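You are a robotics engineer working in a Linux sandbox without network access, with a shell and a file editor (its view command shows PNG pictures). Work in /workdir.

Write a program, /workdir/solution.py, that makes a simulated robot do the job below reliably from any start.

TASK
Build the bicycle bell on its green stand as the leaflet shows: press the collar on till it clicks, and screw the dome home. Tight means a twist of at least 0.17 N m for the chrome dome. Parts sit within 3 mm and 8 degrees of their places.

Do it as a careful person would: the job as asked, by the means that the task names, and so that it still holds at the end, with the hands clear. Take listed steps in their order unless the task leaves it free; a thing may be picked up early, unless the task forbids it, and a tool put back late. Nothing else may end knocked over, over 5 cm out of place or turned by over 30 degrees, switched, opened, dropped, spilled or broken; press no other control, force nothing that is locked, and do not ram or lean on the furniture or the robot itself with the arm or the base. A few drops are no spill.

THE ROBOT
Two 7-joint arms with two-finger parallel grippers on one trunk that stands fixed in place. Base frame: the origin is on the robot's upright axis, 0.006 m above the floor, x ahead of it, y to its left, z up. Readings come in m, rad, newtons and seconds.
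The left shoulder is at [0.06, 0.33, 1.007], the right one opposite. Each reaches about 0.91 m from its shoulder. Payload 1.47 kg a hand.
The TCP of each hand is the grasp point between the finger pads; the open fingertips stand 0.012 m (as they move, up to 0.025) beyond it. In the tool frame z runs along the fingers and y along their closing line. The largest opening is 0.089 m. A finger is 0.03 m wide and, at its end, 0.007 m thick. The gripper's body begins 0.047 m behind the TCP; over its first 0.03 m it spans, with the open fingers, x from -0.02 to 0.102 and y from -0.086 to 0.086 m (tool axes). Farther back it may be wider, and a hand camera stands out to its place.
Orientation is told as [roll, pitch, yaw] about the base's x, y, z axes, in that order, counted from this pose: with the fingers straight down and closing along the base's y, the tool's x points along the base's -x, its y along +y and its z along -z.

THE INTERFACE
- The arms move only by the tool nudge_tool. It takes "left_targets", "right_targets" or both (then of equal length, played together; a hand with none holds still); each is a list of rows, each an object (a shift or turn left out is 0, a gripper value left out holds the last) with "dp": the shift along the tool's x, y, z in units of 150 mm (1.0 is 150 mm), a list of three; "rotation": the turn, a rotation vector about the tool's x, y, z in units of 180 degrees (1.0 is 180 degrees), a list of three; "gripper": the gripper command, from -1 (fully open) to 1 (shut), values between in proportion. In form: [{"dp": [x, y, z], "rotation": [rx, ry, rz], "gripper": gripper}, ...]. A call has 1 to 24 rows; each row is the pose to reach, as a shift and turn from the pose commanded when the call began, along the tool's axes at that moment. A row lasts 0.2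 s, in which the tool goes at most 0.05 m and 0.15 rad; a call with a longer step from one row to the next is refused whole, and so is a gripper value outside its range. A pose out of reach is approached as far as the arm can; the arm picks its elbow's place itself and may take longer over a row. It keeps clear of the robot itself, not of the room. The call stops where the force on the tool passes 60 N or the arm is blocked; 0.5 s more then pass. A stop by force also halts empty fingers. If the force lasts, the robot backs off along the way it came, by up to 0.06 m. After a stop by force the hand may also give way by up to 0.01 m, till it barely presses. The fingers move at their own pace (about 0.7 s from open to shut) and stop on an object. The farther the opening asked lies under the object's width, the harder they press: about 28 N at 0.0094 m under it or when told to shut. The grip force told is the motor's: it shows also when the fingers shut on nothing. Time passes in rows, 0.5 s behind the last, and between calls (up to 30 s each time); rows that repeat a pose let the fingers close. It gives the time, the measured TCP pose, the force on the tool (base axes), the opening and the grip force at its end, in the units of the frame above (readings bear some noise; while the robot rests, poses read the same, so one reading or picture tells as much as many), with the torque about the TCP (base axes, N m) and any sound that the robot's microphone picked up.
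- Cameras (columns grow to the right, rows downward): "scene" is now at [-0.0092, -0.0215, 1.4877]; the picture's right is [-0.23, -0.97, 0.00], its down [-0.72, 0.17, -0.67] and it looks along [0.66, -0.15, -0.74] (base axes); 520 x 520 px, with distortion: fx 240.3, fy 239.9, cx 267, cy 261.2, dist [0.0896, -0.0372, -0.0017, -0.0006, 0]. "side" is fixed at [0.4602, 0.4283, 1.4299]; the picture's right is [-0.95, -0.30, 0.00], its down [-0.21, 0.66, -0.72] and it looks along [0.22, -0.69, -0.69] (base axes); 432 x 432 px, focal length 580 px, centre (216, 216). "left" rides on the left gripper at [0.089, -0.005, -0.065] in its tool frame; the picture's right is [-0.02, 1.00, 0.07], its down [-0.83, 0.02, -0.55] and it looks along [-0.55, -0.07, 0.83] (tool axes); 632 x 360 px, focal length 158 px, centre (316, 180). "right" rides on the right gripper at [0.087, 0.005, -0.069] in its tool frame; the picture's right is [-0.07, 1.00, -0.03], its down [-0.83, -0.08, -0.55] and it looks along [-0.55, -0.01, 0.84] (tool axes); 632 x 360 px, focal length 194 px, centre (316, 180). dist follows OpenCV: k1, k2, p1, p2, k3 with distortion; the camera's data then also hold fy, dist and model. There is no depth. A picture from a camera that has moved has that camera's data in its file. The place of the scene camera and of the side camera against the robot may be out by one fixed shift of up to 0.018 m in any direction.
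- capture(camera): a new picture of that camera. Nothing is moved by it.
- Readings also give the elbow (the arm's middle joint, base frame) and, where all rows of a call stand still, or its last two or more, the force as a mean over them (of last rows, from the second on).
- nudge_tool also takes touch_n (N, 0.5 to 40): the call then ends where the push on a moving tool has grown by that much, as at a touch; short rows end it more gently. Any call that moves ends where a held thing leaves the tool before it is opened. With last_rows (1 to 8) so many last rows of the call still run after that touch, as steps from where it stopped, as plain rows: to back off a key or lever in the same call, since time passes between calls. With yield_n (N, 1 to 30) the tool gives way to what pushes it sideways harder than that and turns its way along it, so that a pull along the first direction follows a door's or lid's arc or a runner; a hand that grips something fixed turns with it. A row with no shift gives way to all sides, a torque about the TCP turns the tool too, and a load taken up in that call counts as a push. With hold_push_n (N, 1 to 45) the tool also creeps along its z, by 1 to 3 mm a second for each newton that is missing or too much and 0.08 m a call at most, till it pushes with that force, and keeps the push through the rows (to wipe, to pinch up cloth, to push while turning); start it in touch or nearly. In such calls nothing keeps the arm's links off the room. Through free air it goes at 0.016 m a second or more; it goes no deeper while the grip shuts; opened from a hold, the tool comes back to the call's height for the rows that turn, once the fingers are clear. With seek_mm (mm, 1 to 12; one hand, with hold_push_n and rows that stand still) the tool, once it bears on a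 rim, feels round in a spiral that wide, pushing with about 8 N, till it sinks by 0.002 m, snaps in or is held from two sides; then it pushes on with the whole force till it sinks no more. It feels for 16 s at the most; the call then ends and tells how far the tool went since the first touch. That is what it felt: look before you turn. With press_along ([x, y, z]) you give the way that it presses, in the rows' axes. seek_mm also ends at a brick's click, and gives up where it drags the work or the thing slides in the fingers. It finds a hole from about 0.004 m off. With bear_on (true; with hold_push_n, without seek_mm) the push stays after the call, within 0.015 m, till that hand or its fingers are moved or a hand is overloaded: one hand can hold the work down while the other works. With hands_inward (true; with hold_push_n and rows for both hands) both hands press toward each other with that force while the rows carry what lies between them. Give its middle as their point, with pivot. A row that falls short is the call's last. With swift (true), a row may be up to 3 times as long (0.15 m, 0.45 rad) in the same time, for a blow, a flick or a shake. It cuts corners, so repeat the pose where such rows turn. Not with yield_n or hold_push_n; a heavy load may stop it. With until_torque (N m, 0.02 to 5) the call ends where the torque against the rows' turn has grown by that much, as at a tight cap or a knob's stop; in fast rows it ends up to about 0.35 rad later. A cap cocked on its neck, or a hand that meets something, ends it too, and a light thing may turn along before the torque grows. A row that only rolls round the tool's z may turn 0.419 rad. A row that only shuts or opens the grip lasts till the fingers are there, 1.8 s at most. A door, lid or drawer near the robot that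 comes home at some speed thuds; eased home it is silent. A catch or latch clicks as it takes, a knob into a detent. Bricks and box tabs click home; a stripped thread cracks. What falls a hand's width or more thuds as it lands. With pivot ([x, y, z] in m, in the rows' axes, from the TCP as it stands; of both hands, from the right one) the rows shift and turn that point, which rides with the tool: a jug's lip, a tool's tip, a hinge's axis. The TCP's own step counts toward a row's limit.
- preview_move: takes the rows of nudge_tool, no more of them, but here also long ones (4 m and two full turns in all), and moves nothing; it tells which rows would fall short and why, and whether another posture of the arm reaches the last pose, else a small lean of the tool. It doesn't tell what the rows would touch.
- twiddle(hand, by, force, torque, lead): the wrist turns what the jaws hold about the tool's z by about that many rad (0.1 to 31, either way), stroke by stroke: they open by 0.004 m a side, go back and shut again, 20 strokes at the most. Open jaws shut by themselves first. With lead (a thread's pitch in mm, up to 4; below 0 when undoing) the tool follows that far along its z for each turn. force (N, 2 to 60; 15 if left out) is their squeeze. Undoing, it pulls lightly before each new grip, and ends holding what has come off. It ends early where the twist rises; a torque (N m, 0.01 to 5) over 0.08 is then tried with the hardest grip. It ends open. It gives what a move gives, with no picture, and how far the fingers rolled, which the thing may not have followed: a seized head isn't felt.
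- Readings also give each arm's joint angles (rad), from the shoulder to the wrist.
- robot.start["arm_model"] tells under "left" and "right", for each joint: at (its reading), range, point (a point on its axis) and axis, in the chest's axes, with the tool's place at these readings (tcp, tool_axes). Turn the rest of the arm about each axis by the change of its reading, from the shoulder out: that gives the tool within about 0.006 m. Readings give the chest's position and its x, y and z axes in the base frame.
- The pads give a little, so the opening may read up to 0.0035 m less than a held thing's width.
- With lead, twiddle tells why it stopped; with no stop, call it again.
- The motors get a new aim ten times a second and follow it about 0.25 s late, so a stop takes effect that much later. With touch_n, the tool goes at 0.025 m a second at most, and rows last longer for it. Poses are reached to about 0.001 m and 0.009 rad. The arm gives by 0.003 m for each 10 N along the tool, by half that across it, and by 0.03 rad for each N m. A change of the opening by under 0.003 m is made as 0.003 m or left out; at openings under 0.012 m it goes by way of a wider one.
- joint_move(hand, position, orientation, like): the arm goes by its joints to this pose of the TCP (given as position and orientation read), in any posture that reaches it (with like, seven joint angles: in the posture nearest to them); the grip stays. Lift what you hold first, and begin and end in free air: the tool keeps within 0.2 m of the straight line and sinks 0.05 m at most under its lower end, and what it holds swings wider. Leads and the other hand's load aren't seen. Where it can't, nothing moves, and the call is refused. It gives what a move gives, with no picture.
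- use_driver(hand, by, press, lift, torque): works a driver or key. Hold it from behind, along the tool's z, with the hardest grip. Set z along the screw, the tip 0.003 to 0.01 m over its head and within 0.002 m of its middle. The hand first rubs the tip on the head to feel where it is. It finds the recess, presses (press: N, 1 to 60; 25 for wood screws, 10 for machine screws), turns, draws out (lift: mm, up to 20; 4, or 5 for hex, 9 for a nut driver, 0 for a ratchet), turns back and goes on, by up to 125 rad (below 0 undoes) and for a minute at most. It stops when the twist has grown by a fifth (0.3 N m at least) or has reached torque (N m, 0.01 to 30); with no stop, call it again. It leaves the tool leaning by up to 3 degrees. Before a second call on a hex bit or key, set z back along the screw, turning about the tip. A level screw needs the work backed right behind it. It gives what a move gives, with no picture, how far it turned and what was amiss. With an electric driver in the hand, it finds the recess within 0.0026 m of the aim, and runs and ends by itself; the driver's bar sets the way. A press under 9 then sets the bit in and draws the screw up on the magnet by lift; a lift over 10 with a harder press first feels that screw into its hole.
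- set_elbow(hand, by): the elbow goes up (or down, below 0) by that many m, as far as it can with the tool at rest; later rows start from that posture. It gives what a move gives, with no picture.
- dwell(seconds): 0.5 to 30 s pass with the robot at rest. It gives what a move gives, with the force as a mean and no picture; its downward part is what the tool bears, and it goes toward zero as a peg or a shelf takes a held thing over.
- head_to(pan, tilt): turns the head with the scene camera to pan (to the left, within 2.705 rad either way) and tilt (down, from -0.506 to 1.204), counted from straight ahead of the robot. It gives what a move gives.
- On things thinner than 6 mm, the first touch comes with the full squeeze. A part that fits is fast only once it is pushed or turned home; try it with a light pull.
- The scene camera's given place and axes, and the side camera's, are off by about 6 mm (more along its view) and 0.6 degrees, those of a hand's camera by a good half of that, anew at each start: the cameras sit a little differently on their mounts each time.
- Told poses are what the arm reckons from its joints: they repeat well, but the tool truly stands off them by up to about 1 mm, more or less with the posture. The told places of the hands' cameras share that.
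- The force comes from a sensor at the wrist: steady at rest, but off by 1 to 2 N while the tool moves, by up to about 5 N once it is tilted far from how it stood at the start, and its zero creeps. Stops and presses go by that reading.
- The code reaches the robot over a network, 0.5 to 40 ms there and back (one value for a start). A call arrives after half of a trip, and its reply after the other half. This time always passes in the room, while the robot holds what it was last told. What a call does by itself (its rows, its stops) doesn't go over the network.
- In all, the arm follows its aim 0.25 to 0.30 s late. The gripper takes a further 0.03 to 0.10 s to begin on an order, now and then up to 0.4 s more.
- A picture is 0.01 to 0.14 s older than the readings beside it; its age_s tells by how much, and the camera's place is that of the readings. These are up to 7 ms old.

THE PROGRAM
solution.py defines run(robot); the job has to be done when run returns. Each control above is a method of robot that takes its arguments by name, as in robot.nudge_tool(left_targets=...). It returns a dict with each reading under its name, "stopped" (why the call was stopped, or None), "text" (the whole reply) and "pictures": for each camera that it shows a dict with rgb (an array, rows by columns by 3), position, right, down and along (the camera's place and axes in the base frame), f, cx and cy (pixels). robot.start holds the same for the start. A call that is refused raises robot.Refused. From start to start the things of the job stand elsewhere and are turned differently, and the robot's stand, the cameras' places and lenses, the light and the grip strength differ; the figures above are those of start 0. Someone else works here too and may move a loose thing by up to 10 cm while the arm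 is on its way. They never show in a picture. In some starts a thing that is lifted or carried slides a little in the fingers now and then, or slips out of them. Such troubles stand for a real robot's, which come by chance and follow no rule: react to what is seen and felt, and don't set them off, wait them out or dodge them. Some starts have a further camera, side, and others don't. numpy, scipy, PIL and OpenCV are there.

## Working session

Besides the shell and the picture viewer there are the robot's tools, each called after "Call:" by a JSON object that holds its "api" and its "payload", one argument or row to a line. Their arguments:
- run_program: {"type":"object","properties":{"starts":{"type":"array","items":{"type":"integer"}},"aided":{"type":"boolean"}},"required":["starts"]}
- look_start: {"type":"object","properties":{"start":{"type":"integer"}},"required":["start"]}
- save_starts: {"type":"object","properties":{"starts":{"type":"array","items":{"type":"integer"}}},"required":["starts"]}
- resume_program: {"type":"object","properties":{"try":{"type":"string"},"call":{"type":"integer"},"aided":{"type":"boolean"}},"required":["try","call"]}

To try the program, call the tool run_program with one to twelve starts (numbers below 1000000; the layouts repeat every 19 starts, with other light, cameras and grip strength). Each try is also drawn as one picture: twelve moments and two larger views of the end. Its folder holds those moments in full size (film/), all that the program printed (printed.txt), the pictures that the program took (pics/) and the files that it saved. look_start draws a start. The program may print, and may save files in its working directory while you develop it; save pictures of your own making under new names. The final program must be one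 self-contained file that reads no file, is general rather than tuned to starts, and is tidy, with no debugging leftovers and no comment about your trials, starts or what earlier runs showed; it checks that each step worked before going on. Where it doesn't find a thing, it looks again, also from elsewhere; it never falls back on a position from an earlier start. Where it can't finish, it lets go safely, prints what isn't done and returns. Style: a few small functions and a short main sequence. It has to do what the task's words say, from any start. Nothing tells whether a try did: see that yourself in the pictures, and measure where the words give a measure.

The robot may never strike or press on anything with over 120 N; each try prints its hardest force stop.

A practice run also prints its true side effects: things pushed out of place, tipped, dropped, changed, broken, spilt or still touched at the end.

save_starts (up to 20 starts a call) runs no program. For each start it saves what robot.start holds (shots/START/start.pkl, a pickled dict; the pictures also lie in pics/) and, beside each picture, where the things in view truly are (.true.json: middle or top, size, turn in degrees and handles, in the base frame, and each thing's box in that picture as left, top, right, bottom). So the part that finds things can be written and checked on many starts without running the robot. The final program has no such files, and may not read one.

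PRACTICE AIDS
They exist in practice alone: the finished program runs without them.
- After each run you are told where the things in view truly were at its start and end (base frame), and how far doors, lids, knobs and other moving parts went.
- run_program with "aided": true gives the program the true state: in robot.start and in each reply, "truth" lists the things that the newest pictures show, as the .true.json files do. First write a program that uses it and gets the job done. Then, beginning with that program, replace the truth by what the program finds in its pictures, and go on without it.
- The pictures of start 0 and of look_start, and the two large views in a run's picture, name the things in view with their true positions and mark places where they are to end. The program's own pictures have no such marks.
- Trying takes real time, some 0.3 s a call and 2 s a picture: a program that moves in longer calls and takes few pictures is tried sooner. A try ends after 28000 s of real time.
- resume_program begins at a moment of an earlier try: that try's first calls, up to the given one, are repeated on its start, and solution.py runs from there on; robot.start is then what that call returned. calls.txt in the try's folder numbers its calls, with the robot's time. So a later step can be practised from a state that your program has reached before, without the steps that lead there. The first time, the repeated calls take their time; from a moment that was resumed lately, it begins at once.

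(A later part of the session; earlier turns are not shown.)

Call:
{"api": "run_program", "payload": {
  "starts": [93,94,95,96,97,98,99,100,101,102,103,104]
}}

```text
start 93: the program ran to its end; ended at 1802 s after 933 calls; force stops 0; side effects: none; picture: runs/058_start93/film.png
truly, at the start (base frame, m): thumb lever middle [0.551, -0.139, 0.755], turned 172.0 degrees; lever spring middle [0.676, -0.001, 0.754], turned 122.0 degrees; cog middle [0.605, -0.002, 0.754], turned -99.0 degrees; spinner middle [0.645, 0.158, 0.74], turned 159.0 degrees; striker ring middle [0.604, -0.164, 0.754], turned -96.0 degrees; striker ring middle [0.605, -0.211, 0.754], turned -86.0 degrees; collar middle [0.684, -0.142, 0.748], turned 154.0 degrees; chrome dome middle [0.659, -0.315, 0.75], turned -141.0 degrees; black lock nut middle [0.566, 0.214, 0.754], turned -89.0 degrees; lock washer middle [0.555, 0.27, 0.755], turned -89.0 degrees; hub cone middle [0.627, 0.215, 0.755], turned -89.0 degrees; snap ring middle [0.616, 0.291, 0.755], turned -89.0 degrees; driver middle [0.699, 0.227, 0.756], turned -89.0 degrees; hub sprocket middle [0.596, 0.382, 0.754], turned -89.0 degrees; bell base middle [0.643, -0.082, 0.787], turned -89.0 degrees; ball cage middle [0.701, 0.309, 0.748], turned -89.0 degrees
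truly, at the end (base frame, m): thumb lever middle [0.627, -0.073, 0.813], turned -94.0 degrees; lever spring middle [0.63, -0.081, 0.809], turned 114.0 degrees; cog middle [0.647, -0.096, 0.808], turned -106.0 degrees; spinner middle [0.648, -0.083, 0.813], turned -92.0 degrees; striker ring middle [0.648, -0.067, 0.819], turned -97.0 degrees; striker ring middle [0.647, -0.099, 0.819], turned -91.0 degrees; collar middle [0.647, -0.083, 0.821], turned 97.0 degrees; chrome dome middle [0.647, -0.083, 0.821], turned 144.0 degrees; lock washer middle [0.555, 0.27, 0.755], turned -89.0 degrees; black lock nut middle [0.566, 0.214, 0.754], turned -89.0 degrees; hub cone middle [0.627, 0.215, 0.755], turned -89.0 degrees; snap ring middle [0.616, 0.291, 0.755], turned -89.0 degrees; hub sprocket middle [0.596, 0.382, 0.754], turned -89.0 degrees; driver middle [0.699, 0.227, 0.756], turned -89.0 degrees; ball cage middle [0.701, 0.309, 0.748], turned -89.0 degrees; ball ring middle [0.696, 0.396, 0.752], turned -89.0 degrees
The bell is built.

start 94: the program ran to its end; ended at 1285 s after 637 calls; force stops 0; side effects: none; picture: runs/058_start94/film.png
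truly, at the start (base frame, m): thumb lever middle [0.642, 0.073, 0.77], turned -108.0 degrees; lever spring middle [0.713, -0.048, 0.77], turned 57.0 degrees; cog middle [0.641, -0.042, 0.77], turned 92.0 degrees; spinner middle [0.564, 0.091, 0.758], turned -119.0 degrees; striker ring middle [0.622, -0.205, 0.77], turned 78.0 degrees; striker ring middle [0.618, -0.253, 0.77], turned -92.0 degrees; collar middle [0.696, -0.226, 0.764], turned -86.0 degrees; chrome dome middle [0.675, -0.393, 0.759], turned 3.0 degrees; bell base middle [0.671, -0.127, 0.803], turned -95.0 degrees; bicycle bell board middle [0.667, -0.127, 0.76], turned -95.0 degrees; black lock nut middle [0.605, 0.184, 0.768], turned -91.0 degrees; lock washer middle [0.596, 0.238, 0.769], turned -91.0 degrees; hub cone middle [0.663, 0.183, 0.77], turned -91.0 degrees; snap ring middle [0.655, 0.255, 0.769], turned -91.0 degrees
truly, at the end (base frame, m): thumb lever middle [0.654, -0.116, 0.83], turned -95.0 degrees; lever spring middle [0.657, -0.123, 0.826], turned 41.0 degrees; cog middle [0.673, -0.14, 0.825], turned 84.0 degrees; spinner middle [0.674, -0.127, 0.83], turned 85.0 degrees; striker ring middle [0.676, -0.111, 0.835], turned 78.0 degrees; striker ring middle [0.673, -0.143, 0.835], turned -99.0 degrees; collar middle [0.674, -0.127, 0.837], turned -107.0 degrees; chrome dome middle [0.674, -0.127, 0.838], turned -167.0 degrees; black lock nut middle [0.605, 0.184, 0.768], turned -91.0 degrees; hub cone middle [0.663, 0.183, 0.77], turned -91.0 degrees; snap ring middle [0.655, 0.255, 0.769], turned -91.0 degrees; hub sprocket middle [0.64, 0.343, 0.769], turned -91.0 degrees; driver middle [0.733, 0.191, 0.771], turned -91.0 degrees; ball cage middle [0.737, 0.27, 0.77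], turned -91.0 degrees; ball ring middle [0.736, 0.353, 0.766], turned -91.0 degrees; axle stand middle [0.708, 0.451, 0.821], turned -91.0 degrees
The bell is built.

start 95: the program ran to its end; ended at 1336 s after 655 calls; force stops 0; side effects: none; picture: runs/058_start95/film.png
truly, at the start (base frame, m): thumb lever middle [0.591, -0.018, 0.758], turned 111.0 degrees; lever spring middle [0.734, -0.034, 0.758], turned -95.0 degrees; cog middle [0.654, -0.027, 0.758], turned 144.0 degrees; spinner middle [0.64, 0.067, 0.758], turned -164.0 degrees; striker ring middle [0.632, -0.208, 0.758], turned -77.0 degrees; striker ring middle [0.627, -0.261, 0.758], turned 83.0 degrees; chrome dome middle [0.56, -0.324, 0.755], turned -153.0 degrees; black lock nut middle [0.641, 0.195, 0.754], turned -95.0 degrees; hub cone middle [0.7, 0.19, 0.756], turned -95.0 degrees; snap ring middle [0.697, 0.264, 0.755], turned -95.0 degrees; hub sprocket middle [0.688, 0.354, 0.755], turned -95.0 degrees; driver middle [0.771, 0.193, 0.757], turned -95.0 degrees; bell base middle [0.687, -0.121, 0.795], turned -95.0 degrees
truly, at the end (base frame, m): thumb lever middle [0.666, -0.11, 0.825], turned -94.0 degrees; lever spring middle [0.67, -0.119, 0.82], turned -97.0 degrees; cog middle [0.689, -0.137, 0.819], turned 144.0 degrees; spinner middle [0.69, -0.122, 0.824], turned -95.0 degrees; striker ring middle [0.691, -0.105, 0.83], turned -77.0 degrees; striker ring middle [0.689, -0.14, 0.83], turned 83.0 degrees; chrome dome middle [0.69, -0.122, 0.833], turned -9.0 degrees; black lock nut middle [0.641, 0.195, 0.754], turned -95.0 degrees; lock washer middle [0.637, 0.25, 0.755], turned -95.0 degrees; hub cone middle [0.7, 0.19, 0.756],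 turned -95.0 degrees; snap ring middle [0.697, 0.264, 0.755], turned -95.0 degrees; hub sprocket middle [0.688, 0.354, 0.755], turned -95.0 degrees; driver middle [0.771, 0.193, 0.757], turned -95.0 degrees; ball cage middle [0.781, 0.272, 0.748], turned -95.0 degrees; ball ring middle [0.786, 0.356, 0.752], turned -95.0 degrees; axle stand middle [0.765, 0.458, 0.807], turned -95.0 degrees
Trouble: the dome bears too soon
The bell is built.

start 96: the program ran to its end; ended at 1338 s after 670 calls; force stops 0; side effects: none; picture: runs/058_start96/film.png
truly, at the start (base frame, m): thumb lever middle [0.601, 0.046, 0.755], turned -26.0 degrees; lever spring middle [0.752, 0.052, 0.758], turned 93.0 degrees; cog middle [0.664, 0.061, 0.764], turned 42.0 degrees; spinner middle [0.579, -0.052, 0.752], turned -103.0 degrees; chrome dome middle [0.675, -0.269, 0.759], turned 89.0 degrees; hub cone middle [0.701, 0.294, 0.763], turned -93.0 degrees; bell base middle [0.697, -0.024, 0.798], turned -93.0 degrees; bicycle bell board middle [0.694, -0.024, 0.754], turned -93.0 degrees; snap ring middle [0.696, 0.366, 0.763], turned -93.0 degrees
truly, at the end (base frame, m): thumb lever middle [0.678, -0.015, 0.826], turned -92.0 degrees; lever spring middle [0.682, -0.022, 0.821], turned 99.0 degrees; cog middle [0.699, -0.038, 0.82], turned 41.0 degrees; spinner middle [0.7, -0.025, 0.825], turned -92.0 degrees; striker ring middle [0.701, -0.008, 0.831], turned -92.0 degrees; striker ring middle [0.7, -0.041, 0.831], turned -94.0 degrees; collar middle [0.7, -0.025, 0.833], turned 89.0 degrees; chrome dome middle [0.7, -0.025, 0.834], turned -128.0 degrees; hub cone middle [0.701, 0.294, 0.763], turned -93.0 degrees; snap ring middle [0.696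, 0.366, 0.763], turned -93.0 degrees; hub sprocket middle [0.684, 0.453, 0.762], turned -93.0 degrees; driver middle [0.77, 0.3, 0.764], turned -93.0 degrees; ball cage middle [0.777, 0.377, 0.756], turned -93.0 degrees; ball ring middle [0.779, 0.459, 0.76], turned -93.0 degrees; axle stand middle [0.755, 0.557, 0.813], turned -93.0 degrees; hub gear board middle [0.727, 0.555, 0.755], turned -93.0 degrees
The bell is built.

start 97: the program ran to its end; ended at 1234 s after 621 calls; force stops 0; side effects: none; picture: runs/058_start97/film.png
truly, at the start (base frame, m): thumb lever middle [0.611, 0.049, 0.759], turned -175.0 degrees; lever spring middle [0.682, -0.127, 0.77], turned 141.0 degrees; cog middle [0.613, -0.117, 0.77], turned -116.0 degrees; spinner middle [0.704, -0.037, 0.77], turned -151.0 degrees; striker ring middle [0.586, -0.273, 0.77], turned -84.0 degrees; striker ring middle [0.579, -0.319, 0.77], turned 96.0 degrees; chrome dome middle [0.687, -0.366, 0.771], turned -40.0 degrees; black lock nut middle [0.609, 0.119, 0.77], turned -96.0 degrees; lock washer middle [0.605, 0.174, 0.771], turned -96.0 degrees; hub cone middle [0.669, 0.113, 0.771], turned -96.0 degrees; snap ring middle [0.666, 0.188, 0.771], turned -96.0 degrees; bell base middle [0.637, -0.201, 0.802], turned -98.0 degrees; driver middle [0.74, 0.116, 0.772], turned -96.0 degrees
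truly, at the end (base frame, m): thumb lever middle [0.615, -0.191, 0.828], turned -99.0 degrees; lever spring middle [0.618, -0.198, 0.824], turned 124.0 degrees; cog middle [0.632, -0.214, 0.823], turned -130.0 degrees; spinner middle [0.634, -0.202, 0.828], turned -98.0 degrees; striker ring middle [0.636, -0.187, 0.833], turned -84.0 degrees; striker ring middle [0.632, -0.218, 0.833], turned 67.0 degrees; chrome dome middle [0.634, -0.202, 0.836], turned -102.0 degrees; lock washer middle [0.605, 0.174, 0.771], turned -96.0 degrees; black lock nut middle [0.609, 0.119, 0.77], turned -96.0 degrees; hub cone middle [0.669, 0.113, 0.771], turned -96.0 degrees; snap ring middle [0.666, 0.188, 0.771], turned -96.0 degrees; hub sprocket middle [0.658, 0.278, 0.77], turned -96.0 degrees; driver middle [0.74, 0.116, 0.772], turned -96.0 degrees; ball cage middle [0.751, 0.196, 0.764], turned -96.0 degrees; ball ring middle [0.757, 0.28, 0.768], turned -96.0 degrees; axle stand middle [0.736, 0.382, 0.823], turned -96.0 degrees
The bell is built.

start 98: the program ran to its end; ended at 1572 s after 749 calls; force stops 0; side effects: none; picture: runs/058_start98/film.png
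truly, at the start (base frame, m): thumb lever middle [0.7, 0.335, 0.759], turned -153.0 degrees; lever spring middle [0.693, 0.216, 0.759], turned -78.0 degrees; cog middle [0.619, 0.201, 0.759], turned -157.0 degrees; spinner middle [0.56, 0.155, 0.748], turned 115.0 degrees; striker ring middle [0.649, 0.032, 0.759], turned -93.0 degrees; striker ring middle [0.659, -0.017, 0.759], turned -60.0 degrees; chrome dome middle [0.625, -0.098, 0.757], turned -120.0 degrees; black lock nut middle [0.538, 0.416, 0.757], turned -78.0 degrees; lock washer middle [0.518, 0.467, 0.758], turned -78.0 degrees; hub cone middle [0.596, 0.428, 0.758], turned -78.0 degrees
truly, at the end (base frame, m): thumb lever middle [0.652, 0.13, 0.822], turned -79.0 degrees; lever spring middle [0.657, 0.123, 0.817], turned -169.0 degrees; cog middle [0.678, 0.111, 0.816], turned -164.0 degrees; spinner middle [0.676, 0.125, 0.822], turned -79.0 degrees; striker ring middle [0.672, 0.142, 0.827], turned -93.0 degrees; striker ring middle [0.679, 0.109, 0.827], turned -61.0 degrees; chrome dome middle [0.676, 0.125, 0.83], turned 21.0 degrees; hub cone middle [0.596, 0.428, 0.758], turned -78.0 degrees; snap ring middle [0.572, 0.497, 0.758], turned -78.0 degrees; hub sprocket middle [0.537, 0.58, 0.757], turned -78.0 degrees; driver middle [0.663, 0.451, 0.759], turned -78.0 degrees; ball cage middle [0.649, 0.53, 0.759], turned -78.0 degrees; ball ring middle [0.629, 0.611, 0.755], turned -78.0 degrees; axle stand middle [0.58, 0.701, 0.809], turned -78.0 degrees; hub gear board middle [0.553, 0.692, 0.749], turned -78.0 degrees
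The bell is built.

start 99: the program ran to its end; ended at 1449 s after 682 calls; force stops 0; side effects: none; picture: runs/058_start99/film.png
truly, at the start (base frame, m): thumb lever middle [0.7, 0.312, 0.759], turned 133.0 degrees; lever spring middle [0.73, 0.189, 0.759], turned 99.0 degrees; cog middle [0.651, 0.171, 0.759], turned 166.0 degrees; spinner middle [0.636, 0.074, 0.759], turned 175.0 degrees; striker ring middle [0.687, -0.009, 0.759], turned 112.0 degrees; striker ring middle [0.699, -0.061, 0.759], turned -68.0 degrees; collar middle [0.766, 0.009, 0.758], turned -77.0 degrees; chrome dome middle [0.69, -0.134, 0.76], turned 172.0 degrees; black lock nut middle [0.571, 0.385, 0.754], turned -77.0 degrees; lock washer middle [0.55, 0.434, 0.755], turned -77.0 degrees; hub cone middle [0.627, 0.398, 0.756], turned -77.0 degrees; snap ring middle [0.602, 0.465, 0.755], turned -77.0 degrees; bell base middle [0.712, 0.091, 0.796], turned -77.0 degrees; bicycle bell board middle [0.709, 0.09, 0.748], turned -77.0 degrees; driver middle [0.692, 0.422, 0.757], turned -77.0 degrees
truly, at the end (base frame, m): thumb lever middle [0.69, 0.1, 0.826], turned -80.0 degrees; lever spring middle [0.696, 0.092, 0.821], turned 70.0 degrees; cog middle [0.719, 0.08, 0.82], turned 164.0 degrees; spinner middle [0.716, 0.094, 0.825], turned 106.0 degrees; striker ring middle [0.71, 0.112, 0.832], turned 89.0 degrees; striker ring middle [0.72, 0.077, 0.832], turned -98.0 degrees; collar middle [0.716, 0.095, 0.834], turned -56.0 degrees; chrome dome middle [0.716, 0.095, 0.834], turned 91.0 degrees; black lock nut middle [0.571, 0.385, 0.754], turned -77.0 degrees; hub cone middle [0.627, 0.398, 0.756], turned -77.0 degrees; snap ring middle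 [0.602, 0.465, 0.755], turned -77.0 degrees; hub sprocket middle [0.566, 0.546, 0.755], turned -77.0 degrees; driver middle [0.692, 0.422, 0.757], turned -77.0 degrees; ball cage middle [0.677, 0.499, 0.749], turned -77.0 degrees; ball ring middle [0.656, 0.578, 0.752], turned -77.0 degrees; axle stand middle [0.605, 0.665, 0.806], turned -77.0 degrees
The bell is built.

start 100: the program ran to its end; ended at 1264 s after 638 calls; force stops 0; side effects: none; picture: runs/058_start100/film.png
truly, at the start (base frame, m): thumb lever middle [0.702, 0.069, 0.767], turned -14.0 degrees; lever spring middle [0.705, -0.089, 0.772], turned 179.0 degrees; cog middle [0.63, -0.074, 0.772], turned 148.0 degrees; spinner middle [0.737, 0.021, 0.773], turned 38.0 degrees; striker ring middle [0.591, -0.244, 0.772], turned -89.0 degrees; striker ring middle [0.58, -0.295, 0.772], turned 84.0 degrees; collar middle [0.666, -0.26, 0.772], turned -101.0 degrees; chrome dome middle [0.618, -0.388, 0.773], turned -42.0 degrees; black lock nut middle [0.635, 0.142, 0.771], turned -101.0 degrees; bell base middle [0.652, -0.168, 0.808], turned -101.0 degrees; bicycle bell board middle [0.648, -0.167, 0.762], turned -101.0 degrees; hub cone middle [0.695, 0.13, 0.772], turned -101.0 degrees
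truly, at the end (base frame, m): thumb lever middle [0.633, -0.154, 0.837], turned -101.0 degrees; lever spring middle [0.635, -0.163, 0.832], turned -173.0 degrees; cog middle [0.65, -0.182, 0.831], turned 139.0 degrees; spinner middle [0.653, -0.168, 0.836], turned 78.0 degrees; striker ring middle [0.656, -0.151, 0.842], turned -90.0 degrees; striker ring middle [0.65, -0.185, 0.842], turned 85.0 degrees; collar middle [0.653, -0.168, 0.844], turned -101.0 degrees; chrome dome middle [0.653, -0.168, 0.845], turned -163.0 degrees; black lock nut middle [0.635, 0.142, 0.771], turned -101.0 degrees; hub cone middle [0.695, 0.13, 0.772], turned -101.0 degrees; snap ring middle [0.7, 0.207, 0.771], turned -101.0 degrees; hub sprocket middle [0.701, 0.301, 0.771], turned -101.0 degrees; driver middle [0.769, 0.125, 0.773], turned -101.0 degrees; ball cage middle [0.788, 0.207, 0.772], turned -101.0 degrees; ball ring middle [0.802, 0.293, 0.768], turned -101.0 degrees; axle stand middle [0.791, 0.4, 0.826], turned -101.0 degrees
The bell is built.

start 101: the program ran to its end; ended at 1668 s after 779 calls; force stops 0; side effects: none; picture: runs/058_start101/film.png
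truly, at the start (base frame, m): thumb lever middle [0.596, -0.027, 0.745], turned -37.0 degrees; cog middle [0.624, 0.099, 0.754], turned -112.0 degrees; spinner middle [0.75, 0.079, 0.754], turned -101.0 degrees; chrome dome middle [0.788, -0.123, 0.755], turned 61.0 degrees; black lock nut middle [0.537, 0.322, 0.754], turned -77.0 degrees; lock washer middle [0.515, 0.375, 0.755], turned -77.0 degrees; hub cone middle [0.598, 0.336, 0.755], turned -77.0 degrees; snap ring middle [0.571, 0.408, 0.755], turned -77.0 degrees; bell base middle [0.678, 0.029, 0.786], turned -76.0 degrees; driver middle [0.667, 0.362, 0.756], turned -77.0 degrees; bicycle bell board middle [0.675, 0.028, 0.744], turned -76.0 degrees
truly, at the end (base frame, m): thumb lever middle [0.665, 0.037, 0.813], turned -87.0 degrees; cog middle [0.687, 0.017, 0.808], turned -112.0 degrees; spinner middle [0.686, 0.03, 0.813], turned -76.0 degrees; chrome dome middle [0.686, 0.03, 0.821], turned -8.0 degrees; black lock nut middle [0.537, 0.322, 0.754], turned -77.0 degrees; lock washer middle [0.515, 0.375, 0.755], turned -77.0 degrees; hub cone middle [0.598, 0.336, 0.755], turned -77.0 degrees; snap ring middle [0.571, 0.408, 0.755], turned -77.0 degrees; hub sprocket middle [0.533, 0.495, 0.754], turned -77.0 degrees; driver middle [0.667, 0.362, 0.756], turned -77.0 degrees; ball cage middle [0.652, 0.444, 0.756], turned -77.0 degrees; ball ring middle [0.629, 0.529, 0.751], turned -77.0 degrees; axle stand middle [0.575, 0.623, 0.809], turned -77.0 degrees; hub gear board middle [0.546, 0.612, 0.746], turned -77.0 degrees
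The bell is built.

start 102: the program ran to its end; ended at 1274 s after 634 calls; force stops 0; side effects: none; picture: runs/058_start102/film.png
truly, at the start (base frame, m): thumb lever middle [0.784, -0.075, 0.764], turned -145.0 degrees; lever spring middle [0.743, -0.162, 0.758], turned -24.0 degrees; cog middle [0.683, -0.138, 0.764], turned -1.0 degrees; spinner middle [0.706, -0.099, 0.764], turned -132.0 degrees; striker ring middle [0.65, -0.294, 0.764], turned -114.0 degrees; striker ring middle [0.642, -0.341, 0.764], turned 91.0 degrees; collar middle [0.695, -0.297, 0.758], turned -35.0 degrees; chrome dome middle [0.717, -0.488, 0.753], turned -21.0 degrees; bell base middle [0.705, -0.223, 0.796], turned -100.0 degrees; bicycle bell board middle [0.701, -0.222, 0.754], turned -100.0 degrees; black lock nut middle [0.687, 0.087, 0.763], turned -100.0 degrees
truly, at the end (base frame, m): thumb lever middle [0.685, -0.211, 0.822], turned -104.0 degrees; lever spring middle [0.687, -0.219, 0.818], turned 64.0 degrees; cog middle [0.701, -0.237, 0.817], turned -16.0 degrees; spinner middle [0.703, -0.224, 0.822], turned -102.0 degrees; striker ring middle [0.707, -0.209, 0.827], turned -161.0 degrees; striker ring middle [0.701, -0.239, 0.827], turned 59.0 degrees; collar middle [0.703, -0.224, 0.829], turned -23.0 degrees; chrome dome middle [0.703, -0.224, 0.83], turned 92.0 degrees; snap ring middle [0.749, 0.15, 0.764], turned -100.0 degrees; hub sprocket middle [0.747, 0.239, 0.763], turned -100.0 degrees; driver middle [0.816, 0.073, 0.765], turned -100.0 degrees; ball ring middle [0.844, 0.233, 0.761], turned -100.0 degrees; axle stand middle [0.832, 0.335, 0.815], turned -100.0 degrees; hub gear board middle [0.803, 0.337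, 0.755], turned -100.0 degrees
The bell is built.

start 103: the program ran to its end; ended at 1517 s after 748 calls; force stops 0; side effects: none; picture: runs/058_start103/film.png
truly, at the start (base frame, m): thumb lever middle [0.555, 0.147, 0.761], turned -133.0 degrees; lever spring middle [0.66, 0.217, 0.76], turned -75.0 degrees; cog middle [0.584, 0.197, 0.76], turned -98.0 degrees; spinner middle [0.635, 0.252, 0.76], turned 67.0 degrees; striker ring middle [0.624, 0.023, 0.76], turned -82.0 degrees; striker ring middle [0.637, -0.027, 0.76], turned 120.0 degrees; collar middle [0.7, 0.043, 0.76], turned -75.0 degrees; chrome dome middle [0.71, -0.134, 0.749], turned -88.0 degrees; black lock nut middle [0.495, 0.398, 0.757], turned -75.0 degrees; lock washer middle [0.471, 0.449, 0.758], turned -75.0 degrees; hub cone middle [0.553, 0.413, 0.759], turned -75.0 degrees; bell base middle [0.645, 0.121, 0.796], turned -75.0 degrees; snap ring middle [0.524, 0.483, 0.758], turned -75.0 degrees
truly, at the end (base frame, m): thumb lever middle [0.623, 0.125, 0.825], turned -76.0 degrees; lever spring middle [0.628, 0.118, 0.821], turned -3.0 degrees; cog middle [0.651, 0.107, 0.82], turned -104.0 degrees; spinner middle [0.648, 0.121, 0.825], turned 103.0 degrees; striker ring middle [0.643, 0.138, 0.831], turned -51.0 degrees; striker ring middle [0.652, 0.104, 0.831], turned 117.0 degrees; collar middle [0.647, 0.121, 0.833], turned -60.0 degrees; chrome dome middle [0.647, 0.121, 0.834], turned 136.0 degrees; hub cone middle [0.553, 0.413, 0.759], turned -75.0 degrees; snap ring middle [0.524, 0.483, 0.758], turned -75.0 degrees; hub sprocket middle [0.485, 0.566, 0.758], turned -75.0 degrees; driver middle [0.62, 0.441, 0.76], turned -75.0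 degrees; ball cage middle [0.602, 0.521, 0.758], turned -75.0 degrees; ball ring middle [0.578, 0.603, 0.755], turned -75.0 degrees; axle stand middle [0.522, 0.692, 0.811], turned -75.0 degrees; hub gear board middle [0.495, 0.681, 0.75], turned -75.0 degrees
Trouble: the spring slipped out of the fingers
The bell is built.

start 104: the program ran to its end; ended at 1266 s after 630 calls; force stops 0; side effects: none; picture: runs/058_start104/film.png
truly, at the start (base frame, m): thumb lever middle [0.701, 0.059, 0.771], turned -27.0 degrees; lever spring middle [0.643, 0.285, 0.765], turned -166.0 degrees; cog middle [0.581, 0.251, 0.771], turned 88.0 degrees; spinner middle [0.512, 0.331, 0.771], turned -119.0 degrees; striker ring middle [0.617, 0.087, 0.771], turned -92.0 degrees; striker ring middle [0.629, 0.04, 0.771], turned -63.0 degrees; collar middle [0.701, 0.095, 0.765], turned -164.0 degrees; chrome dome middle [0.685, -0.045, 0.768], turned -63.0 degrees; black lock nut middle [0.492, 0.469, 0.769], turned -76.0 degrees; hub cone middle [0.548, 0.483, 0.77], turned -76.0 degrees; lock washer middle [0.469, 0.519, 0.77], turned -76.0 degrees; driver middle [0.614, 0.51, 0.771], turned -76.0 degrees; snap ring middle [0.521, 0.552, 0.77], turned -76.0 degrees; bell base middle [0.638, 0.179, 0.805], turned -76.0 degrees; ball cage middle [0.597, 0.588, 0.763], turned -76.0 degrees; hub sprocket middle [0.483, 0.633, 0.769], turned -76.0 degrees
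truly, at the end (base frame, m): thumb lever middle [0.618, 0.183, 0.832], turned -79.0 degrees; lever spring middle [0.623, 0.176, 0.828], turned -125.0 degrees; cog middle [0.645, 0.165, 0.827], turned 78.0 degrees; spinner middle [0.641, 0.179, 0.832], turned -78.0 degrees; striker ring middle [0.644, 0.163, 0.838], turned -123.0 degrees; striker ring middle [0.637, 0.194, 0.838], turned -80.0 degrees; collar middle [0.642, 0.178, 0.84], turned 169.0 degrees; chrome dome middle [0.642, 0.178, 0.84], turned -55.0 degrees; black lock nut middle [0.492, 0.469, 0.769], turned -76.0 degrees; lock washer middle [0.469, 0.519, 0.77], turned -76.0 degrees; hub cone middle [0.548, 0.483, 0.77], turned -76.0 degrees; snap ring middle [0.521, 0.552, 0.77], turned -76.0 degrees; hub sprocket middle [0.483, 0.633, 0.769], turned -76.0 degrees; driver middle [0.614, 0.51, 0.771], turned -76.0 degrees; ball cage middle [0.597, 0.588, 0.763], turned -76.0 degrees; ball ring middle [0.574, 0.668, 0.767], turned -76.0 degrees
The bell is built.
```

```bash
cd /workdir && for d in runs/058_* ; do echo -n "$d: "; grep -h " touch [-0-9]\| pressed " $d/full.txt | cut -c1-90 | sed 's/^#[0-9]* *//' | tr '\n' '|' | cut -c1-200; done; cat lg.sh tw.sh; W=150 ./lg.sh 58 101 | tail -75
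```

```text
runs/058_start100: touch 2.18 7.5 0.0|pressed 45 False [-0.57 -0.14  0.38] 7.5 [ 2.5  0.1 42.9]|
runs/058_start101: touch 1.89 8.0 0.0|pressed 45 False [-0.59  0.2   0.49] 5.2 [-2.2  0.6  3.5]|
runs/058_start102: touch 2.14 6.8 0.0|pressed 45 False [-0.79  0.13  0.24] 4.4 [-1.8 -1.5 44.8]|
runs/058_start103: touch 1.86 7.0 0.0|pressed 45 True [-0.47 -0.02  1.16] 4.8 [ 0.1  0.  43.7]|touch 1.76 7.0 0.0|pressed 45 False [0.12 0.14 0.16] 6.1 [ 0.6 -1.4 44.1]|
runs/058_start104: touch 1.8 8.0 0.0|pressed 5 False [ 0.39 -0.26  0.7 ] 8.4 [1.2 0.8 4. ]|
runs/058_start93: touch 2.08 7.8 0.0|pressed 10 False [-0.16  0.31  0.88] 7.8 [ 0.6 -0.2 10.6]|
runs/058_start94: touch 2.53 7.6 0.0|pressed 5 False [-0.12  1.05  1.23] 7.6 [-0.9 -0.8  4.4]|
runs/058_start95: touch 2.51 7.4 0.0|pressed 10 False [-0.06 -0.2   1.41] 7.4 [-1.2 -0.1 10.4]|
runs/058_start96: touch 2.33 7.2 0.0|pressed 45 False [-0.54 -0.52  1.13] 5.3 [-2.6 -0.9  5. ]|
runs/058_start97: touch 2.4 6.7 0.0|pressed 45 False [-0.59  0.49  0.3 ] 7.7 [-1.3 -0.9 44.1]|
runs/058_start98: touch 2.15 4.9 0.0|pressed 45 False [-0.04 -0.26  0.55] 4.9 [-2.4 -0.4  3. ]|
runs/058_start99: touch 2.72 7.6 0.0|pressed 45 False [-1.07 -0.01  1.52] 5.5 [-2.   0.7  4.4]|
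#!/bin/bash
# lg.sh RUN START [from to]
awk -v a=${3:-0} -v b=${4:-99999} '{n=$1; sub("#","",n); if (n+0>=a && n+0<=b || n+0==0) print}' /workdir/runs/$(printf %03d $1)_start$2/full.txt | sed -E "s/ +/ /g; s/\[ /[/g; s/hand would fall short': 'row [0-9, ]*//; s/\(1 is at the shoulder\)//; s/; another posture.*//; s/stopped in row ([0-9]+) \((left|right) hand\)/row \1/; s/the force on the tool changed by as much as was asked; the/touch/" | cut -c1-${W:-210}
#!/bin/bash
W=130 ./lg.sh $1 $2 | grep -A99 " bearing" | grep -v "closed\|stroke\|twist" | head -${3:-22}; ./lg.sh $1 $2 | grep " twist" | awk '{printf "%d ", $3}'; echo
#605 stroke -0.11 [0.5 -0.2 2.5] 20.0 -89.81
#609 closed 54.8 55.03 [2. -1.7 0.1]
#610 stroke 0.39 [-0.1 -0.2 3.1] 20.0 -90.04
#614 closed 54.8 55.03 [0.7 -0.3 0.2]
#615 stroke 0.09 [-2. 2.6 3.1] 20.0 -90.21
#619 closed 54.8 55.03 [0.5 -0.3 0.1]
#620 stroke 0.29 [1. 2.5 2.8] 20.0 -89.53
#624 closed 54.8 55.03 [0.6 -0.4 0.1]
#625 stroke 0.09 [2.3 2.8 2.2] 20.0 -89.93
#629 closed 54.8 55.03 [1.3 -2.8 1.6]
#630 stroke -0.01 [3.3 1.4 3.3] 30.0 -89.81
#634 closed 54.0 55.03 [1.3 -2.6 1.8]
#635 stroke 0.49 [3.9 2.1 3.6] 30.0 -89.41
#639 closed 54.8 55.03 [0.9 -3. 0.1]
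#640 stroke 0.29 [1.2 4. 3.7] 20.0 -89.81
#644 closed 54.8 55.03 [1.2 -2.8 0.1]
#645 stroke 0.39 [2.1 3.4 2.8] 30.0 -89.64
#649 closed 54.0 55.03 [3.1 -2.5 0.1]
#650 stroke 0.19 [2.9 3.4 2.8] 30.0 -89.81
#654 closed 54.4 55.03 [-0.1 -0.3 2.5]
#655 stroke 0.99 [3.8 3.2 3.5] 40.0 -89.93
#659 closed 55.2 55.03 [1.9 -2.8 0. ]
#660 stroke 0.59 [2.6 3.5 2.5] 30.0 -89.41
#664 closed 54.4 55.03 [1.7 -2.7 0. ]
#665 stroke 0.79 [3.2 2.7 3.8] 40.0 -89.58
#669 closed 54.0 55.03 [1.9 -2.9 0. ]
#670 stroke -0.01 [3.5 3.1 3. ] 30.0 -89.64
#674 closed 54.0 55.03 [1. -2.8 1.6]
 #675 nudge_tool row 13: the torque grew by the amount asked; the commanded pose is {} 
#675 stroke 0.39 [1.5 -1.2 0.3] -30.0 -87.12
#679 bearing [21, 21, 21, 21]
 #687 nudge_tool row 11: touch {} 
#688 sideways [-4.1 -2.3 8. ] [636.22 34.62 780.93]
#689 sideways [-6.2 -4.4 14.2] [636.22 34.62 780.73]
#690 sideways [-7. -4.7 18.8] [636.52 34.52 780.43]
#691 sideways [-7.8 -4.8 23.6] [636.52 34.42 780.13]
#692 sideways [-4.1 -2.6 23. ] [636.52 34.42 780.13]
#693 sideways [-2.4 -1.3 23.1] [636.42 34.42 780.03]
#694 sideways [-2.5 -1.1 23.1] [636.42 34.42 780.03]
#695 bears None [-0.19 0.08 -2.16] [-1.9 -1.3 22.1] 0.0 [2.3 -0. 0.9]
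#696 closed 54.4 55.03 [3. -4.2 -0.1]
#697 twist 33.81 [1. -3.2 0.3] -1.37 [-1.8 -1.1 22.2] [637.1 34.7 779.6]
#698 twist 43.1 [0.6 -2.9 0.4] -2.46 [-1.8 -0.9 22.2] [637.1 34.8 779.6]
#699 twist 49.86 [-1.2 -1.9 1.3] -4.07 [-1.8 -0.9 22. ] [637.1 34.8 779.6]
#700 twist 59.47 [-1.3 -2.1 1.6] -5.16 [-1.6 -1. 22. ] [637.1 34.8 779.6]
#701 twist 69.78 [-1.2 -2. 1.5] -6.19 [-1.6 -0.9 22. ] [637.1 34.8 779.6]
#702 twist 80.02 [-1.2 -2. 1.3] -7.51 [-1.8 -0.8 21.8] [637.2 34.8 779.6]
#703 twist 89.92 [-1.4 -1.9 1.5] -8.59 [-1.5 -0.7 21.7] [637.2 34.9 779.6]
#704 twist 80.7 [-1.5 -2. 1.4] -9.68 [-1.5 -1. 22. ] [637.2 34.9 779.5]
#705 twist 99.45 [-2.5 -0.4 2.1] -10.48 [-1.4 -1.2 21.9] [637.2 34.9 779.5]
#706 twist 99.68 [-2.6 -0.4 2.1] -11.92 [-1.3 -0.9 21.7] [637.3 34.9 779.5]
#707 twist 100.27 [-2.7 -0.5 2.1] -12.89 [-1.1 -0.8 21.7] [637.3 34.9 779.5]
#708 twist 110.54 [-2.7 -0.5 1.9] -13.81 [-1.3 -0.8 21.6] [637.3 34.9 779.5]
#709 twist 120.74 [-2.6 -0.8 1.9] -14.9 [-1.2 -0.8 21.7] [637.3 34.9 779.5]
#710 twist 121.36 [-2.7 -0.9 2. ] -15.87 [-1.3 -0.6 21.8] [637.4 34.9 779.5]
#711 twist 110.68 [1. -1.7 1.3] -16.9 [-1.2 -0.9 21.9] [637.4 34.9 779.5]
#712 twist 120.85 [-2. 0.1 2.4] -17.7 [-1. -0.7 21.7] [637.4 34.9 779.5]
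#713 twist 147.76 [0.8 2.4 1.8] -18.62 [-1.2 -0.8 22.1] [637.4 34.9 779.5]
#714 twist 148.0 [0.8 2.4 1.7] -19.77 [-1.2 -0.7 21.8] [637.4 34.9 779.5]
#715 twist 137.85 [0.9 2.4 1.7] -20.51 [-0.9 -0.9 22. ] [637.4 34.9 779.5]
#716 twist 147.61 [0.9 2.5 1.7] -21.72 [-1. -0.7 21.6] [637.5 34.9 779.5]
#717 twist 217.7 [0.8 2.5 1.6] -22.18 [-1.1 -0.8 21.7] [637.5 34.9 779.5]
#718 twist 507.88 [0.8 2.2 1.6] -22.18 [-1.1 -1. 21.8] [637.5 34.9 779.5]
#720 eased [-6.19 -4.22 -4.76] [0.3 -0.1 0.1] 0.0 [-0.06 0.11 0.05]
#721 up [-5.79 -3.82 0.24] [0.5 0.2 -1. ]
#737 stand 0.9 22 [6.54 0.62] -10.78
#737 review dome [0.74 0.66 0.48 0.26 0.19 0.18 0.15] [0.07 0.08 -0.04] 0.26 [-0.2 7.1 65.5] lean 1
#737 lever 12.41 0.41 False
#746 confirm lever 0.57 [-5.2 -9.4 58.9] lean 0
#747 plan lever left FIT w 2.01 7.01 tilt [0. 0.] ends 0 at [-2. -17. 59.] yaw -54 grip [-9. -30. 31.] room 1.98
#753 hover 0.42 True [-0.62 -0.22 -0. ]
#759 closed 2.4 2.01 [-0.4 -0.6 -0.2]
#773 stand 0.97 1 [0.24 -0.21] 0.38
#773 review lever [0.49 0.44 0.35 0.22] [-0.16 0.1 0.34] -0.78 [-5. -9.2 59.3] lean 0
The bell is built.
```

```bash
cd /workdir && for d in runs/058_* runs/052_*; do echo -n "${d#runs/}: "; grep -A99 " bears " $d/full.txt | grep " bears \| eased \| stand " | head -3 | sed -E 's/^#[0-9]* *//; s/ +/ /g; s/\[ /[/g' | cut -c1-62 | tr '\n' '|' ; echo; done
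```

```text
058_start100: bears None [-0.6 0.3 -0.2] [0. 0.1 22.2] 0.0 [1.94 -0.02 0.44]|eased [-1.9 1.1 1.6] [1.1 -0.2 0.4] 0.0 [0.1 -0.13 -0.08]|stand 0.98 1 [0.33 0.06] -0.12|
058_start101:  #329 nudge_tool stopped in row 3 (left hand): it sank and bea|stand 1.06 1 [-0. 0.05] -0.15|stand 1.07 1 [0.07 0.22] -0.06|
058_start102:  #291 nudge_tool stopped in row 3 (right hand): it sank and be|stand 0.94 1 [-0.01 0.08] 0.05|stand 0.85 1 [0.05 0.21] 0.2|
058_start103: bears None [-0.83 0.51 -0.12] [-0.2 -0.2 21.2] 0.0 [-2.02 0.38|eased [-5.03 -3.89 0.58] [0.5 -1.2 1.4] 0.0 [0.04 -0.03 -0.05]|stand 0.92 1 [0.83 -0.38] -0.92|
058_start104:  #250 nudge_tool stopped in row 3 (left hand): it sank and bea|stand 1.02 1 [-0.06 0.07] -0.23|stand 0.88 1 [-0.18 -0.35] 0.14|
058_start93: bears None [0.47 0.04 -0.99] [-0.9 -0.1 22.2] 0.0 [2.39 -0.3 0|eased [-3.73 3.44 -0.19] [0.8 -1.1 1.2] 0.0 [0.29 -0.29 -0.03]|stand 0.82 1 [0.78 0.15] -1.74|
058_start94: bears None [0.7 -0.38 -0.59] [-0.5 0.4 22.1] 0.0 [1.77 0.38 0.|eased [-3.9 2.82 0.31] [1.3 -0.6 1.1] 0.0 [-0.47 0.07 0.29]|stand 0.9 1 [1.31 -0.21] -0.6|
058_start95: Trouble: the dome bears too soon|bears None [-0.47 0.12 -0.17] [-0.5 0.7 22.7] 0.0 [1.84 -0.06 |eased [-2.17 1.12 2.73] [1.3 -0.1 1.9] 0.0 [0.11 -0.18 -0.16]|
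058_start96: bears None [0.42 0.28 0.29] [-2.2 0.3 22. ] 0.0 [1.8 0.45 -0.2|eased [-2.28 2.08 1.09] [-0.1 -0.4 1.2] 0.0 [-0.03 0.15 -0.38]|stand 0.85 1 [0.25 -0.37] -0.11|
058_start97: bears None [0.01 -0.9 -0.91] [-0.6 1. 21.4] 0.0 [2.05 0.18 0.0|eased [-4.39 2.6 0.49] [1.4 -0.9 1.6] 0.0 [-0.17 0.08 0.04]|stand 1.01 1 [0.03 -0.08] 0.24|
058_start98: bears None [0.24 0.42 -0.65] [0.8 -0.3 21.2] 0.0 [-2.62 0.07 -|eased [-2.76 -2.88 -0.05] [1.3 0.7 1.2] 0.0 [-0.24 -0.33 0.05]|stand 0.78 1 [0.06 -0.03] -0.44|
058_start99:  #243 nudge_tool stopped in row 3 (left hand): it sank and bea|stand 0.91 1 [0.1 -0.06] -0.39|stand 0.74 1 [-0.05 -0.15] 0.56|
052_start45: bears -101.0 [0.1 -0.67 1.67] [1.4 -1.2 22. ] 0.0 [1.65 0.53 -|eased [-3.8 4.83 0.67] [1.1 -1.5 0.6] 0.0 [-0.31 -0.07 0.14]|stand 0.96 1 [0.61 -0.56] -1.4|
052_start72: Trouble: the dome bears too soon|bears -94.0 [0.32 -0.68 0.72] [0.1 -0.1 22.1] 0.0 [1.77 0.47 -|eased [-4.28 3.42 0.02] [1. -1.2 1.2] 0.0 [0.17 -0.01 0.25]|
052_start78: bears -97.0 [-0.01 -0.55 0. ] [-1.1 0.8 22. ] 0.0 [1.5 0.74 -0|eased [-3.01 2.75 0.7 ] [2. -0.2 2.1] 0.0 [0.08 -0.07 -0.03]|stand 0.98 1 [0.06 -0. ] 0.34|
052_start79:  #209 nudge_tool stopped in row 3 (left hand): it sank and bea|stand 0.96 22 [-5.57 1.59] -1.18|stand 0.75 1 [0.06 -0.2 ] 0.1|
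052_start82: bears -75.0 [-0.32 -0.26 -0.83] [-3.2 -2.6 23.2] 0.0 [-2.66 0.|eased [-4.12 -3.26 0.37] [-1.9 -2.1 1.6] 0.0 [-0.02 0.27 -0.27|stand 0.85 1 [-0.74 -0.37] 0.97|
052_start88: bears -82.0 [-0.48 -0.32 -0.79] [-1.7 0.3 21.7] 0.0 [2.05 0.3 |eased [-4.98 2.98 -0.19] [1.3 -0.4 2.2] 0.0 [0.1 0.12 0.12]|stand 1.08 1 [1.17 -0.66] 1.18|
052_start89: bears -101.0 [0.09 -0.93 -0.51] [-1.9 1.7 22.1] 0.0 [2.77 -0.2|eased [-2.61 2.07 0.19] [-0.4 -1.4 2.1] 0.0 [0.16 -0.2 0.02]|stand 1.09 1 [0.8 -0.45] -0.37|
052_start90:  #259 nudge_tool stopped in row 3 (right hand): it sank and be|stand 0.99 1 [0.09 0.3 ] -0.01|stand 0.75 1 [-0.12 -0.54] 0.01|
052_start91: bears -94.0 [-1.07 0.18 0.97] [-1.2 0.7 21.7] 0.0 [1.65 0.53 -|eased [-6.07 4.18 0.67] [0.8 0.1 0.5] 0.0 [-0.03 -0.1 0.07]|stand 0.92 1 [0.71 0.13] 0.05|
052_start92:  #568 nudge_tool stopped in row 3 (right hand): it sank and be|stand 0.85 1 [0.13 -0.08] -0.23|stand 0.94 1 [0.05 0.08] -0.03|
```

```bash
cd /workdir && W=150 ./lg.sh 58 95 | grep -B22 -A14 "Trouble"; grep -n "def review" -A48 src/f_find.py
```

```text
#444 closed 60.8 62.15 [-0.1 0.3 0.5]
#445 lifted 60.8 [0.3 -0.1 -0.8]
#450 set down 0.35 [0.5 0.3 0.3]
#462 confirm dome 0.52 [157.7 0. -0.1] lean 0
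#463 plan dome right FIT w 62.15 76.15 tilt [-0. -0.] ends 0 at [0. -0. 74.] yaw -97 grip [0. -0. 22.] room 1.92
#468 hover 0.5 True [-0.11 -0.06 -0. ]
#474 closed 61.2 62.15 [-0.3 0.4 0.1]
#475 lifted 61.2 [0.3 0.1 -0.5]
#480 stand 0.77 1 [0.08 -0.39] 0.0
#480 in hand [0.53 0.09 0.41 0.41 0.4 0.15] [-0.29 -0.01 -0.2 ]
#480 held [-0.3 0.1 100.6] lean 1
 #486 nudge_tool row 8: touch {} 
 #488 nudge_tool row 4: touch {} 
 #489 nudge_tool row 5: touch {} 
#489 touched [0.1 0.44 2.99] [-2.5 -1.7 0.5]
#490 lowered [0.8 -0.46 2.89] [-0.4 -1.5 2.8]
#502 stand 0.95 1 [0.92 -0.2 ] 0.86
#502 review dome [0.65 0.63 0.57 0.31 0.24 0.19 0.17 0.12] [-0.19 0.2 2.03] -0.76 [0.2 0.9 76.1] lean 0
#502 lever 1.63 0.38 True
#508 closed 61.2 62.15 [-0.1 0.2 2.2]
 #509 nudge_tool row 9: the torque grew by the amount asked; the commanded pose is {} 
#509 stroke 0.41 [0.9 0.7 1.5] 10.0 -51.05
Trouble: the dome bears too soon
#529 confirm dome 0.72 [0.7 1.1 77. ] lean 0
#535 closed 62.0 62.15 [0.3 0.9 0.4]
#536 stroke -0.29 [-2. -2. 3.] 30.0 -90.41
#540 closed 62.0 62.15 [0.1 1. 0. ]
#541 stroke 0.01 [-1.6 0.1 3.5] 30.0 -90.41
#545 closed 62.0 62.15 [-0.3 0.7 -0.1]
#546 stroke -0.19 [-0.4 0.3 3.1] 20.0 -90.13
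#550 closed 62.0 62.15 [-0.1 0.7 0.2]
#551 stroke 0.21 [-2. 0.2 3.7] 30.0 -89.9
#555 closed 62.0 62.15 [0.5 0.7 0.2]
#556 stroke 0.31 [-2.5 1.1 3.1] 30.0 -89.61
#560 closed 62.0 62.15 [0.1 0.7 0.1]
#561 stroke 0.21 [-1.6 -0.1 3.6] 30.0 -90.01
#565 closed 62.0 62.15 [-0.6 0.6 2.5]
340:def review(bench, part, hands=None):
341-    """Looks at the bell and notes how this part sits on its pin, and whether the others have stayed."""
342-    views = bench.inspect(apply(bench.seat(part), part.shape.middle), hands=hands)
343-    track_stand(bench, views)
344-    screens = bench.things(part)[2:]
345-    poses = [fit_pose(views, part.shape, bench.seat(part) @ shift(z=height), [1, 1, 1, 2, 2, 6], screens=screens)
346-             for height in np.arange(0, part.entry + 2, 3)]
347-    qualities = [match(views, part, pose, screens) * 0.93 ** rank for rank, pose in enumerate(poses)]
348-    part.pose, part.lost = poses[np.argmax(qualities)], max(qualities) < (0.36 if part.name == "dome" else 0.2)
349-    say('review', part.name, np.array(qualities), at(inv(bench.seat(part)) @ part.pose), heading(inv(bench.seat(part)) @ part.pose) / DEG, check(part))  #dev
350-    track_fitted(bench, views)
351-
352-
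353-def confirm(bench, part, last_pose):
354-    """Takes a close look where the part seems to be, and tells whether it is there."""
355-    views = bench.inspect(part.middle(), pitch=-30 if part.name == "dome" else 0, least=0)
356-    quality, pose = recognise(bench, views, part, part.middle()) if views else (0, last_pose)
357-    say('confirm', part.name, quality, check(part, pose))  #dev
358-    part.false_spots.append(part.middle())
359-    part.pose, part.lost = (pose, False) if quality > 0.27 else (last_pose, True)
360-    return not part.lost
361-
362-
363-def locate(bench, part):
364-    """Finds the part's pose; if it is not where it was, searches the bench from new places."""
365-    last_pose, part.false_spots = part.pose, []
366-    near_bell = norm(at(last_pose) - apply(bench.pose, RIM * UP)) < 80
367-    if part.lost and near_bell:
368-        review(bench, part)
369-    if not part.lost and confirm(bench, part, last_pose):
370-        return
371-    surveys = [survey_bell, survey_bench] if near_bell else [survey_bench, survey_bell]
372-    for distance, survey in itertools.product((220, 190, 270), surveys):
373-        views = survey(bench, distance)
374-        for _ in range(3):
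375-            for other in sorted(bench.parts, key=lambda other: -other.shape.radius):
376-                if other.lost and (other.name == part.name or survey is survey_bench):
377-                    search(bench, views, other)
378-            if part.lost:
379-                break
380-            if confirm(bench, part, last_pose):
381-                return
382-    part.goes += 5
383-    raise Trouble(f"the {part.name} is not to be seen")
```

```bash
cd /workdir && cat > solution.py <<'F'
def run(robot):
    seen = {}
    for cam in ("scene", "left", "right"):
        for t in robot.capture(camera=cam).get("truth") or []:
            seen[t["name"]] = t
    for n in ("bell base", "thumb lever", "spinner", "cog", "chrome dome"):
        if n in seen: print(n, seen[n]["centre"], seen[n]["yaw"], seen[n]["tilt"])
F
```

```text
(no output)
```

Call:
{"api": "resume_program", "payload": {
  "try": "058_start101",
  "call": 679,
  "aided": true
}}

```text
start 101: the program ran to its end; ended at 1470 s after 3 calls; force stops 0; side effects: the hand isn't clear of bell ring; picture: runs/059_start101/film.png
truly, at the start (base frame, m): thumb lever middle [0.596, -0.027, 0.745], turned -37.0 degrees; cog middle [0.624, 0.099, 0.754], turned -112.0 degrees; spinner middle [0.75, 0.079, 0.754], turned -101.0 degrees; chrome dome middle [0.788, -0.123, 0.755], turned 61.0 degrees; black lock nut middle [0.537, 0.322, 0.754], turned -77.0 degrees; lock washer middle [0.515, 0.375, 0.755], turned -77.0 degrees; hub cone middle [0.598, 0.336, 0.755], turned -77.0 degrees; snap ring middle [0.571, 0.408, 0.755], turned -77.0 degrees; bell base middle [0.678, 0.029, 0.786], turned -76.0 degrees; driver middle [0.667, 0.362, 0.756], turned -77.0 degrees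; bicycle bell board middle [0.675, 0.028, 0.744], turned -76.0 degrees
truly, at the end (base frame, m): thumb lever middle [0.662, 0.036, 0.813], turned -75.0 degrees; cog middle [0.686, 0.017, 0.808], turned -112.0 degrees; spinner middle [0.685, 0.03, 0.813], turned -80.0 degrees; chrome dome middle [0.685, 0.03, 0.821], turned 14.0 degrees; bell base middle [0.684, 0.03, 0.786], turned -87.0 degrees; bicycle bell board middle [0.675, 0.028, 0.744], turned -76.0 degrees; leaflet middle [0.884, 0.117, 0.866], turned -78.0 degrees; hub cone middle [0.598, 0.336, 0.755], turned -77.0 degrees; black lock nut middle [0.537, 0.322, 0.754], turned -77.0 degrees; driver middle [0.667, 0.362, 0.756], turned -77.0 degrees; lock washer middle [0.515, 0.375, 0.755], turned -77.0 degrees; snap ring middle [0.571, 0.408, 0.755], turned -77.0 degrees; ball cage middle [0.652, 0.444, 0.756], turned -77.0 degrees
bell base [0.684, 0.03, 0.786] -87.0 0
thumb lever [0.662, 0.036, 0.813] -75.0 0
spinner [0.685, 0.03, 0.813] -80.0 0
cog [0.686, 0.017, 0.808] -112.0 0
chrome dome [0.685, 0.03, 0.821] 14.0 0
```

Call:
{"api": "resume_program", "payload": {
  "try": "058_start101",
  "call": 719,
  "aided": true
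}}

```text
start 101: the program ran to its end; ended at 1543 s after 3 calls; force stops 0; side effects: bell base is still touched; picture: runs/060_start101/film.png
truly, at the start (base frame, m): thumb lever middle [0.596, -0.027, 0.745], turned -37.0 degrees; cog middle [0.624, 0.099, 0.754], turned -112.0 degrees; spinner middle [0.75, 0.079, 0.754], turned -101.0 degrees; chrome dome middle [0.788, -0.123, 0.755], turned 61.0 degrees; black lock nut middle [0.537, 0.322, 0.754], turned -77.0 degrees; lock washer middle [0.515, 0.375, 0.755], turned -77.0 degrees; hub cone middle [0.598, 0.336, 0.755], turned -77.0 degrees; snap ring middle [0.571, 0.408, 0.755], turned -77.0 degrees; bell base middle [0.678, 0.029, 0.786], turned -76.0 degrees; driver middle [0.667, 0.362, 0.756], turned -77.0 degrees; bicycle bell board middle [0.675, 0.028, 0.744], turned -76.0 degrees
truly, at the end (base frame, m): thumb lever middle [0.663, 0.036, 0.813], turned -75.0 degrees; lever spring middle [0.669, 0.031, 0.809], turned 127.0 degrees; cog middle [0.687, 0.017, 0.808], turned -112.0 degrees; chrome dome middle [0.686, 0.03, 0.821], turned -8.0 degrees; bell base middle [0.685, 0.03, 0.786], turned -87.0 degrees; bicycle bell board middle [0.676, 0.028, 0.744], turned -76.0 degrees; leaflet middle [0.884, 0.117, 0.866], turned -78.0 degrees; hub cone middle [0.598, 0.336, 0.755], turned -77.0 degrees; black lock nut middle [0.537, 0.322, 0.754], turned -77.0 degrees; driver middle [0.667, 0.362, 0.756], turned -77.0 degrees; lock washer middle [0.515, 0.375, 0.755], turned -77.0 degrees; snap ring middle [0.571, 0.408, 0.755], turned -77.0 degrees; ball cage middle [0.652, 0.444, 0.756], turned -77.0 degrees
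bell base [0.685, 0.03, 0.786] -87.0 0
thumb lever [0.663, 0.036, 0.813] -75.0 0
cog [0.687, 0.017, 0.808] -112.0 0
chrome dome [0.686, 0.03, 0.821] -8.0 0
```

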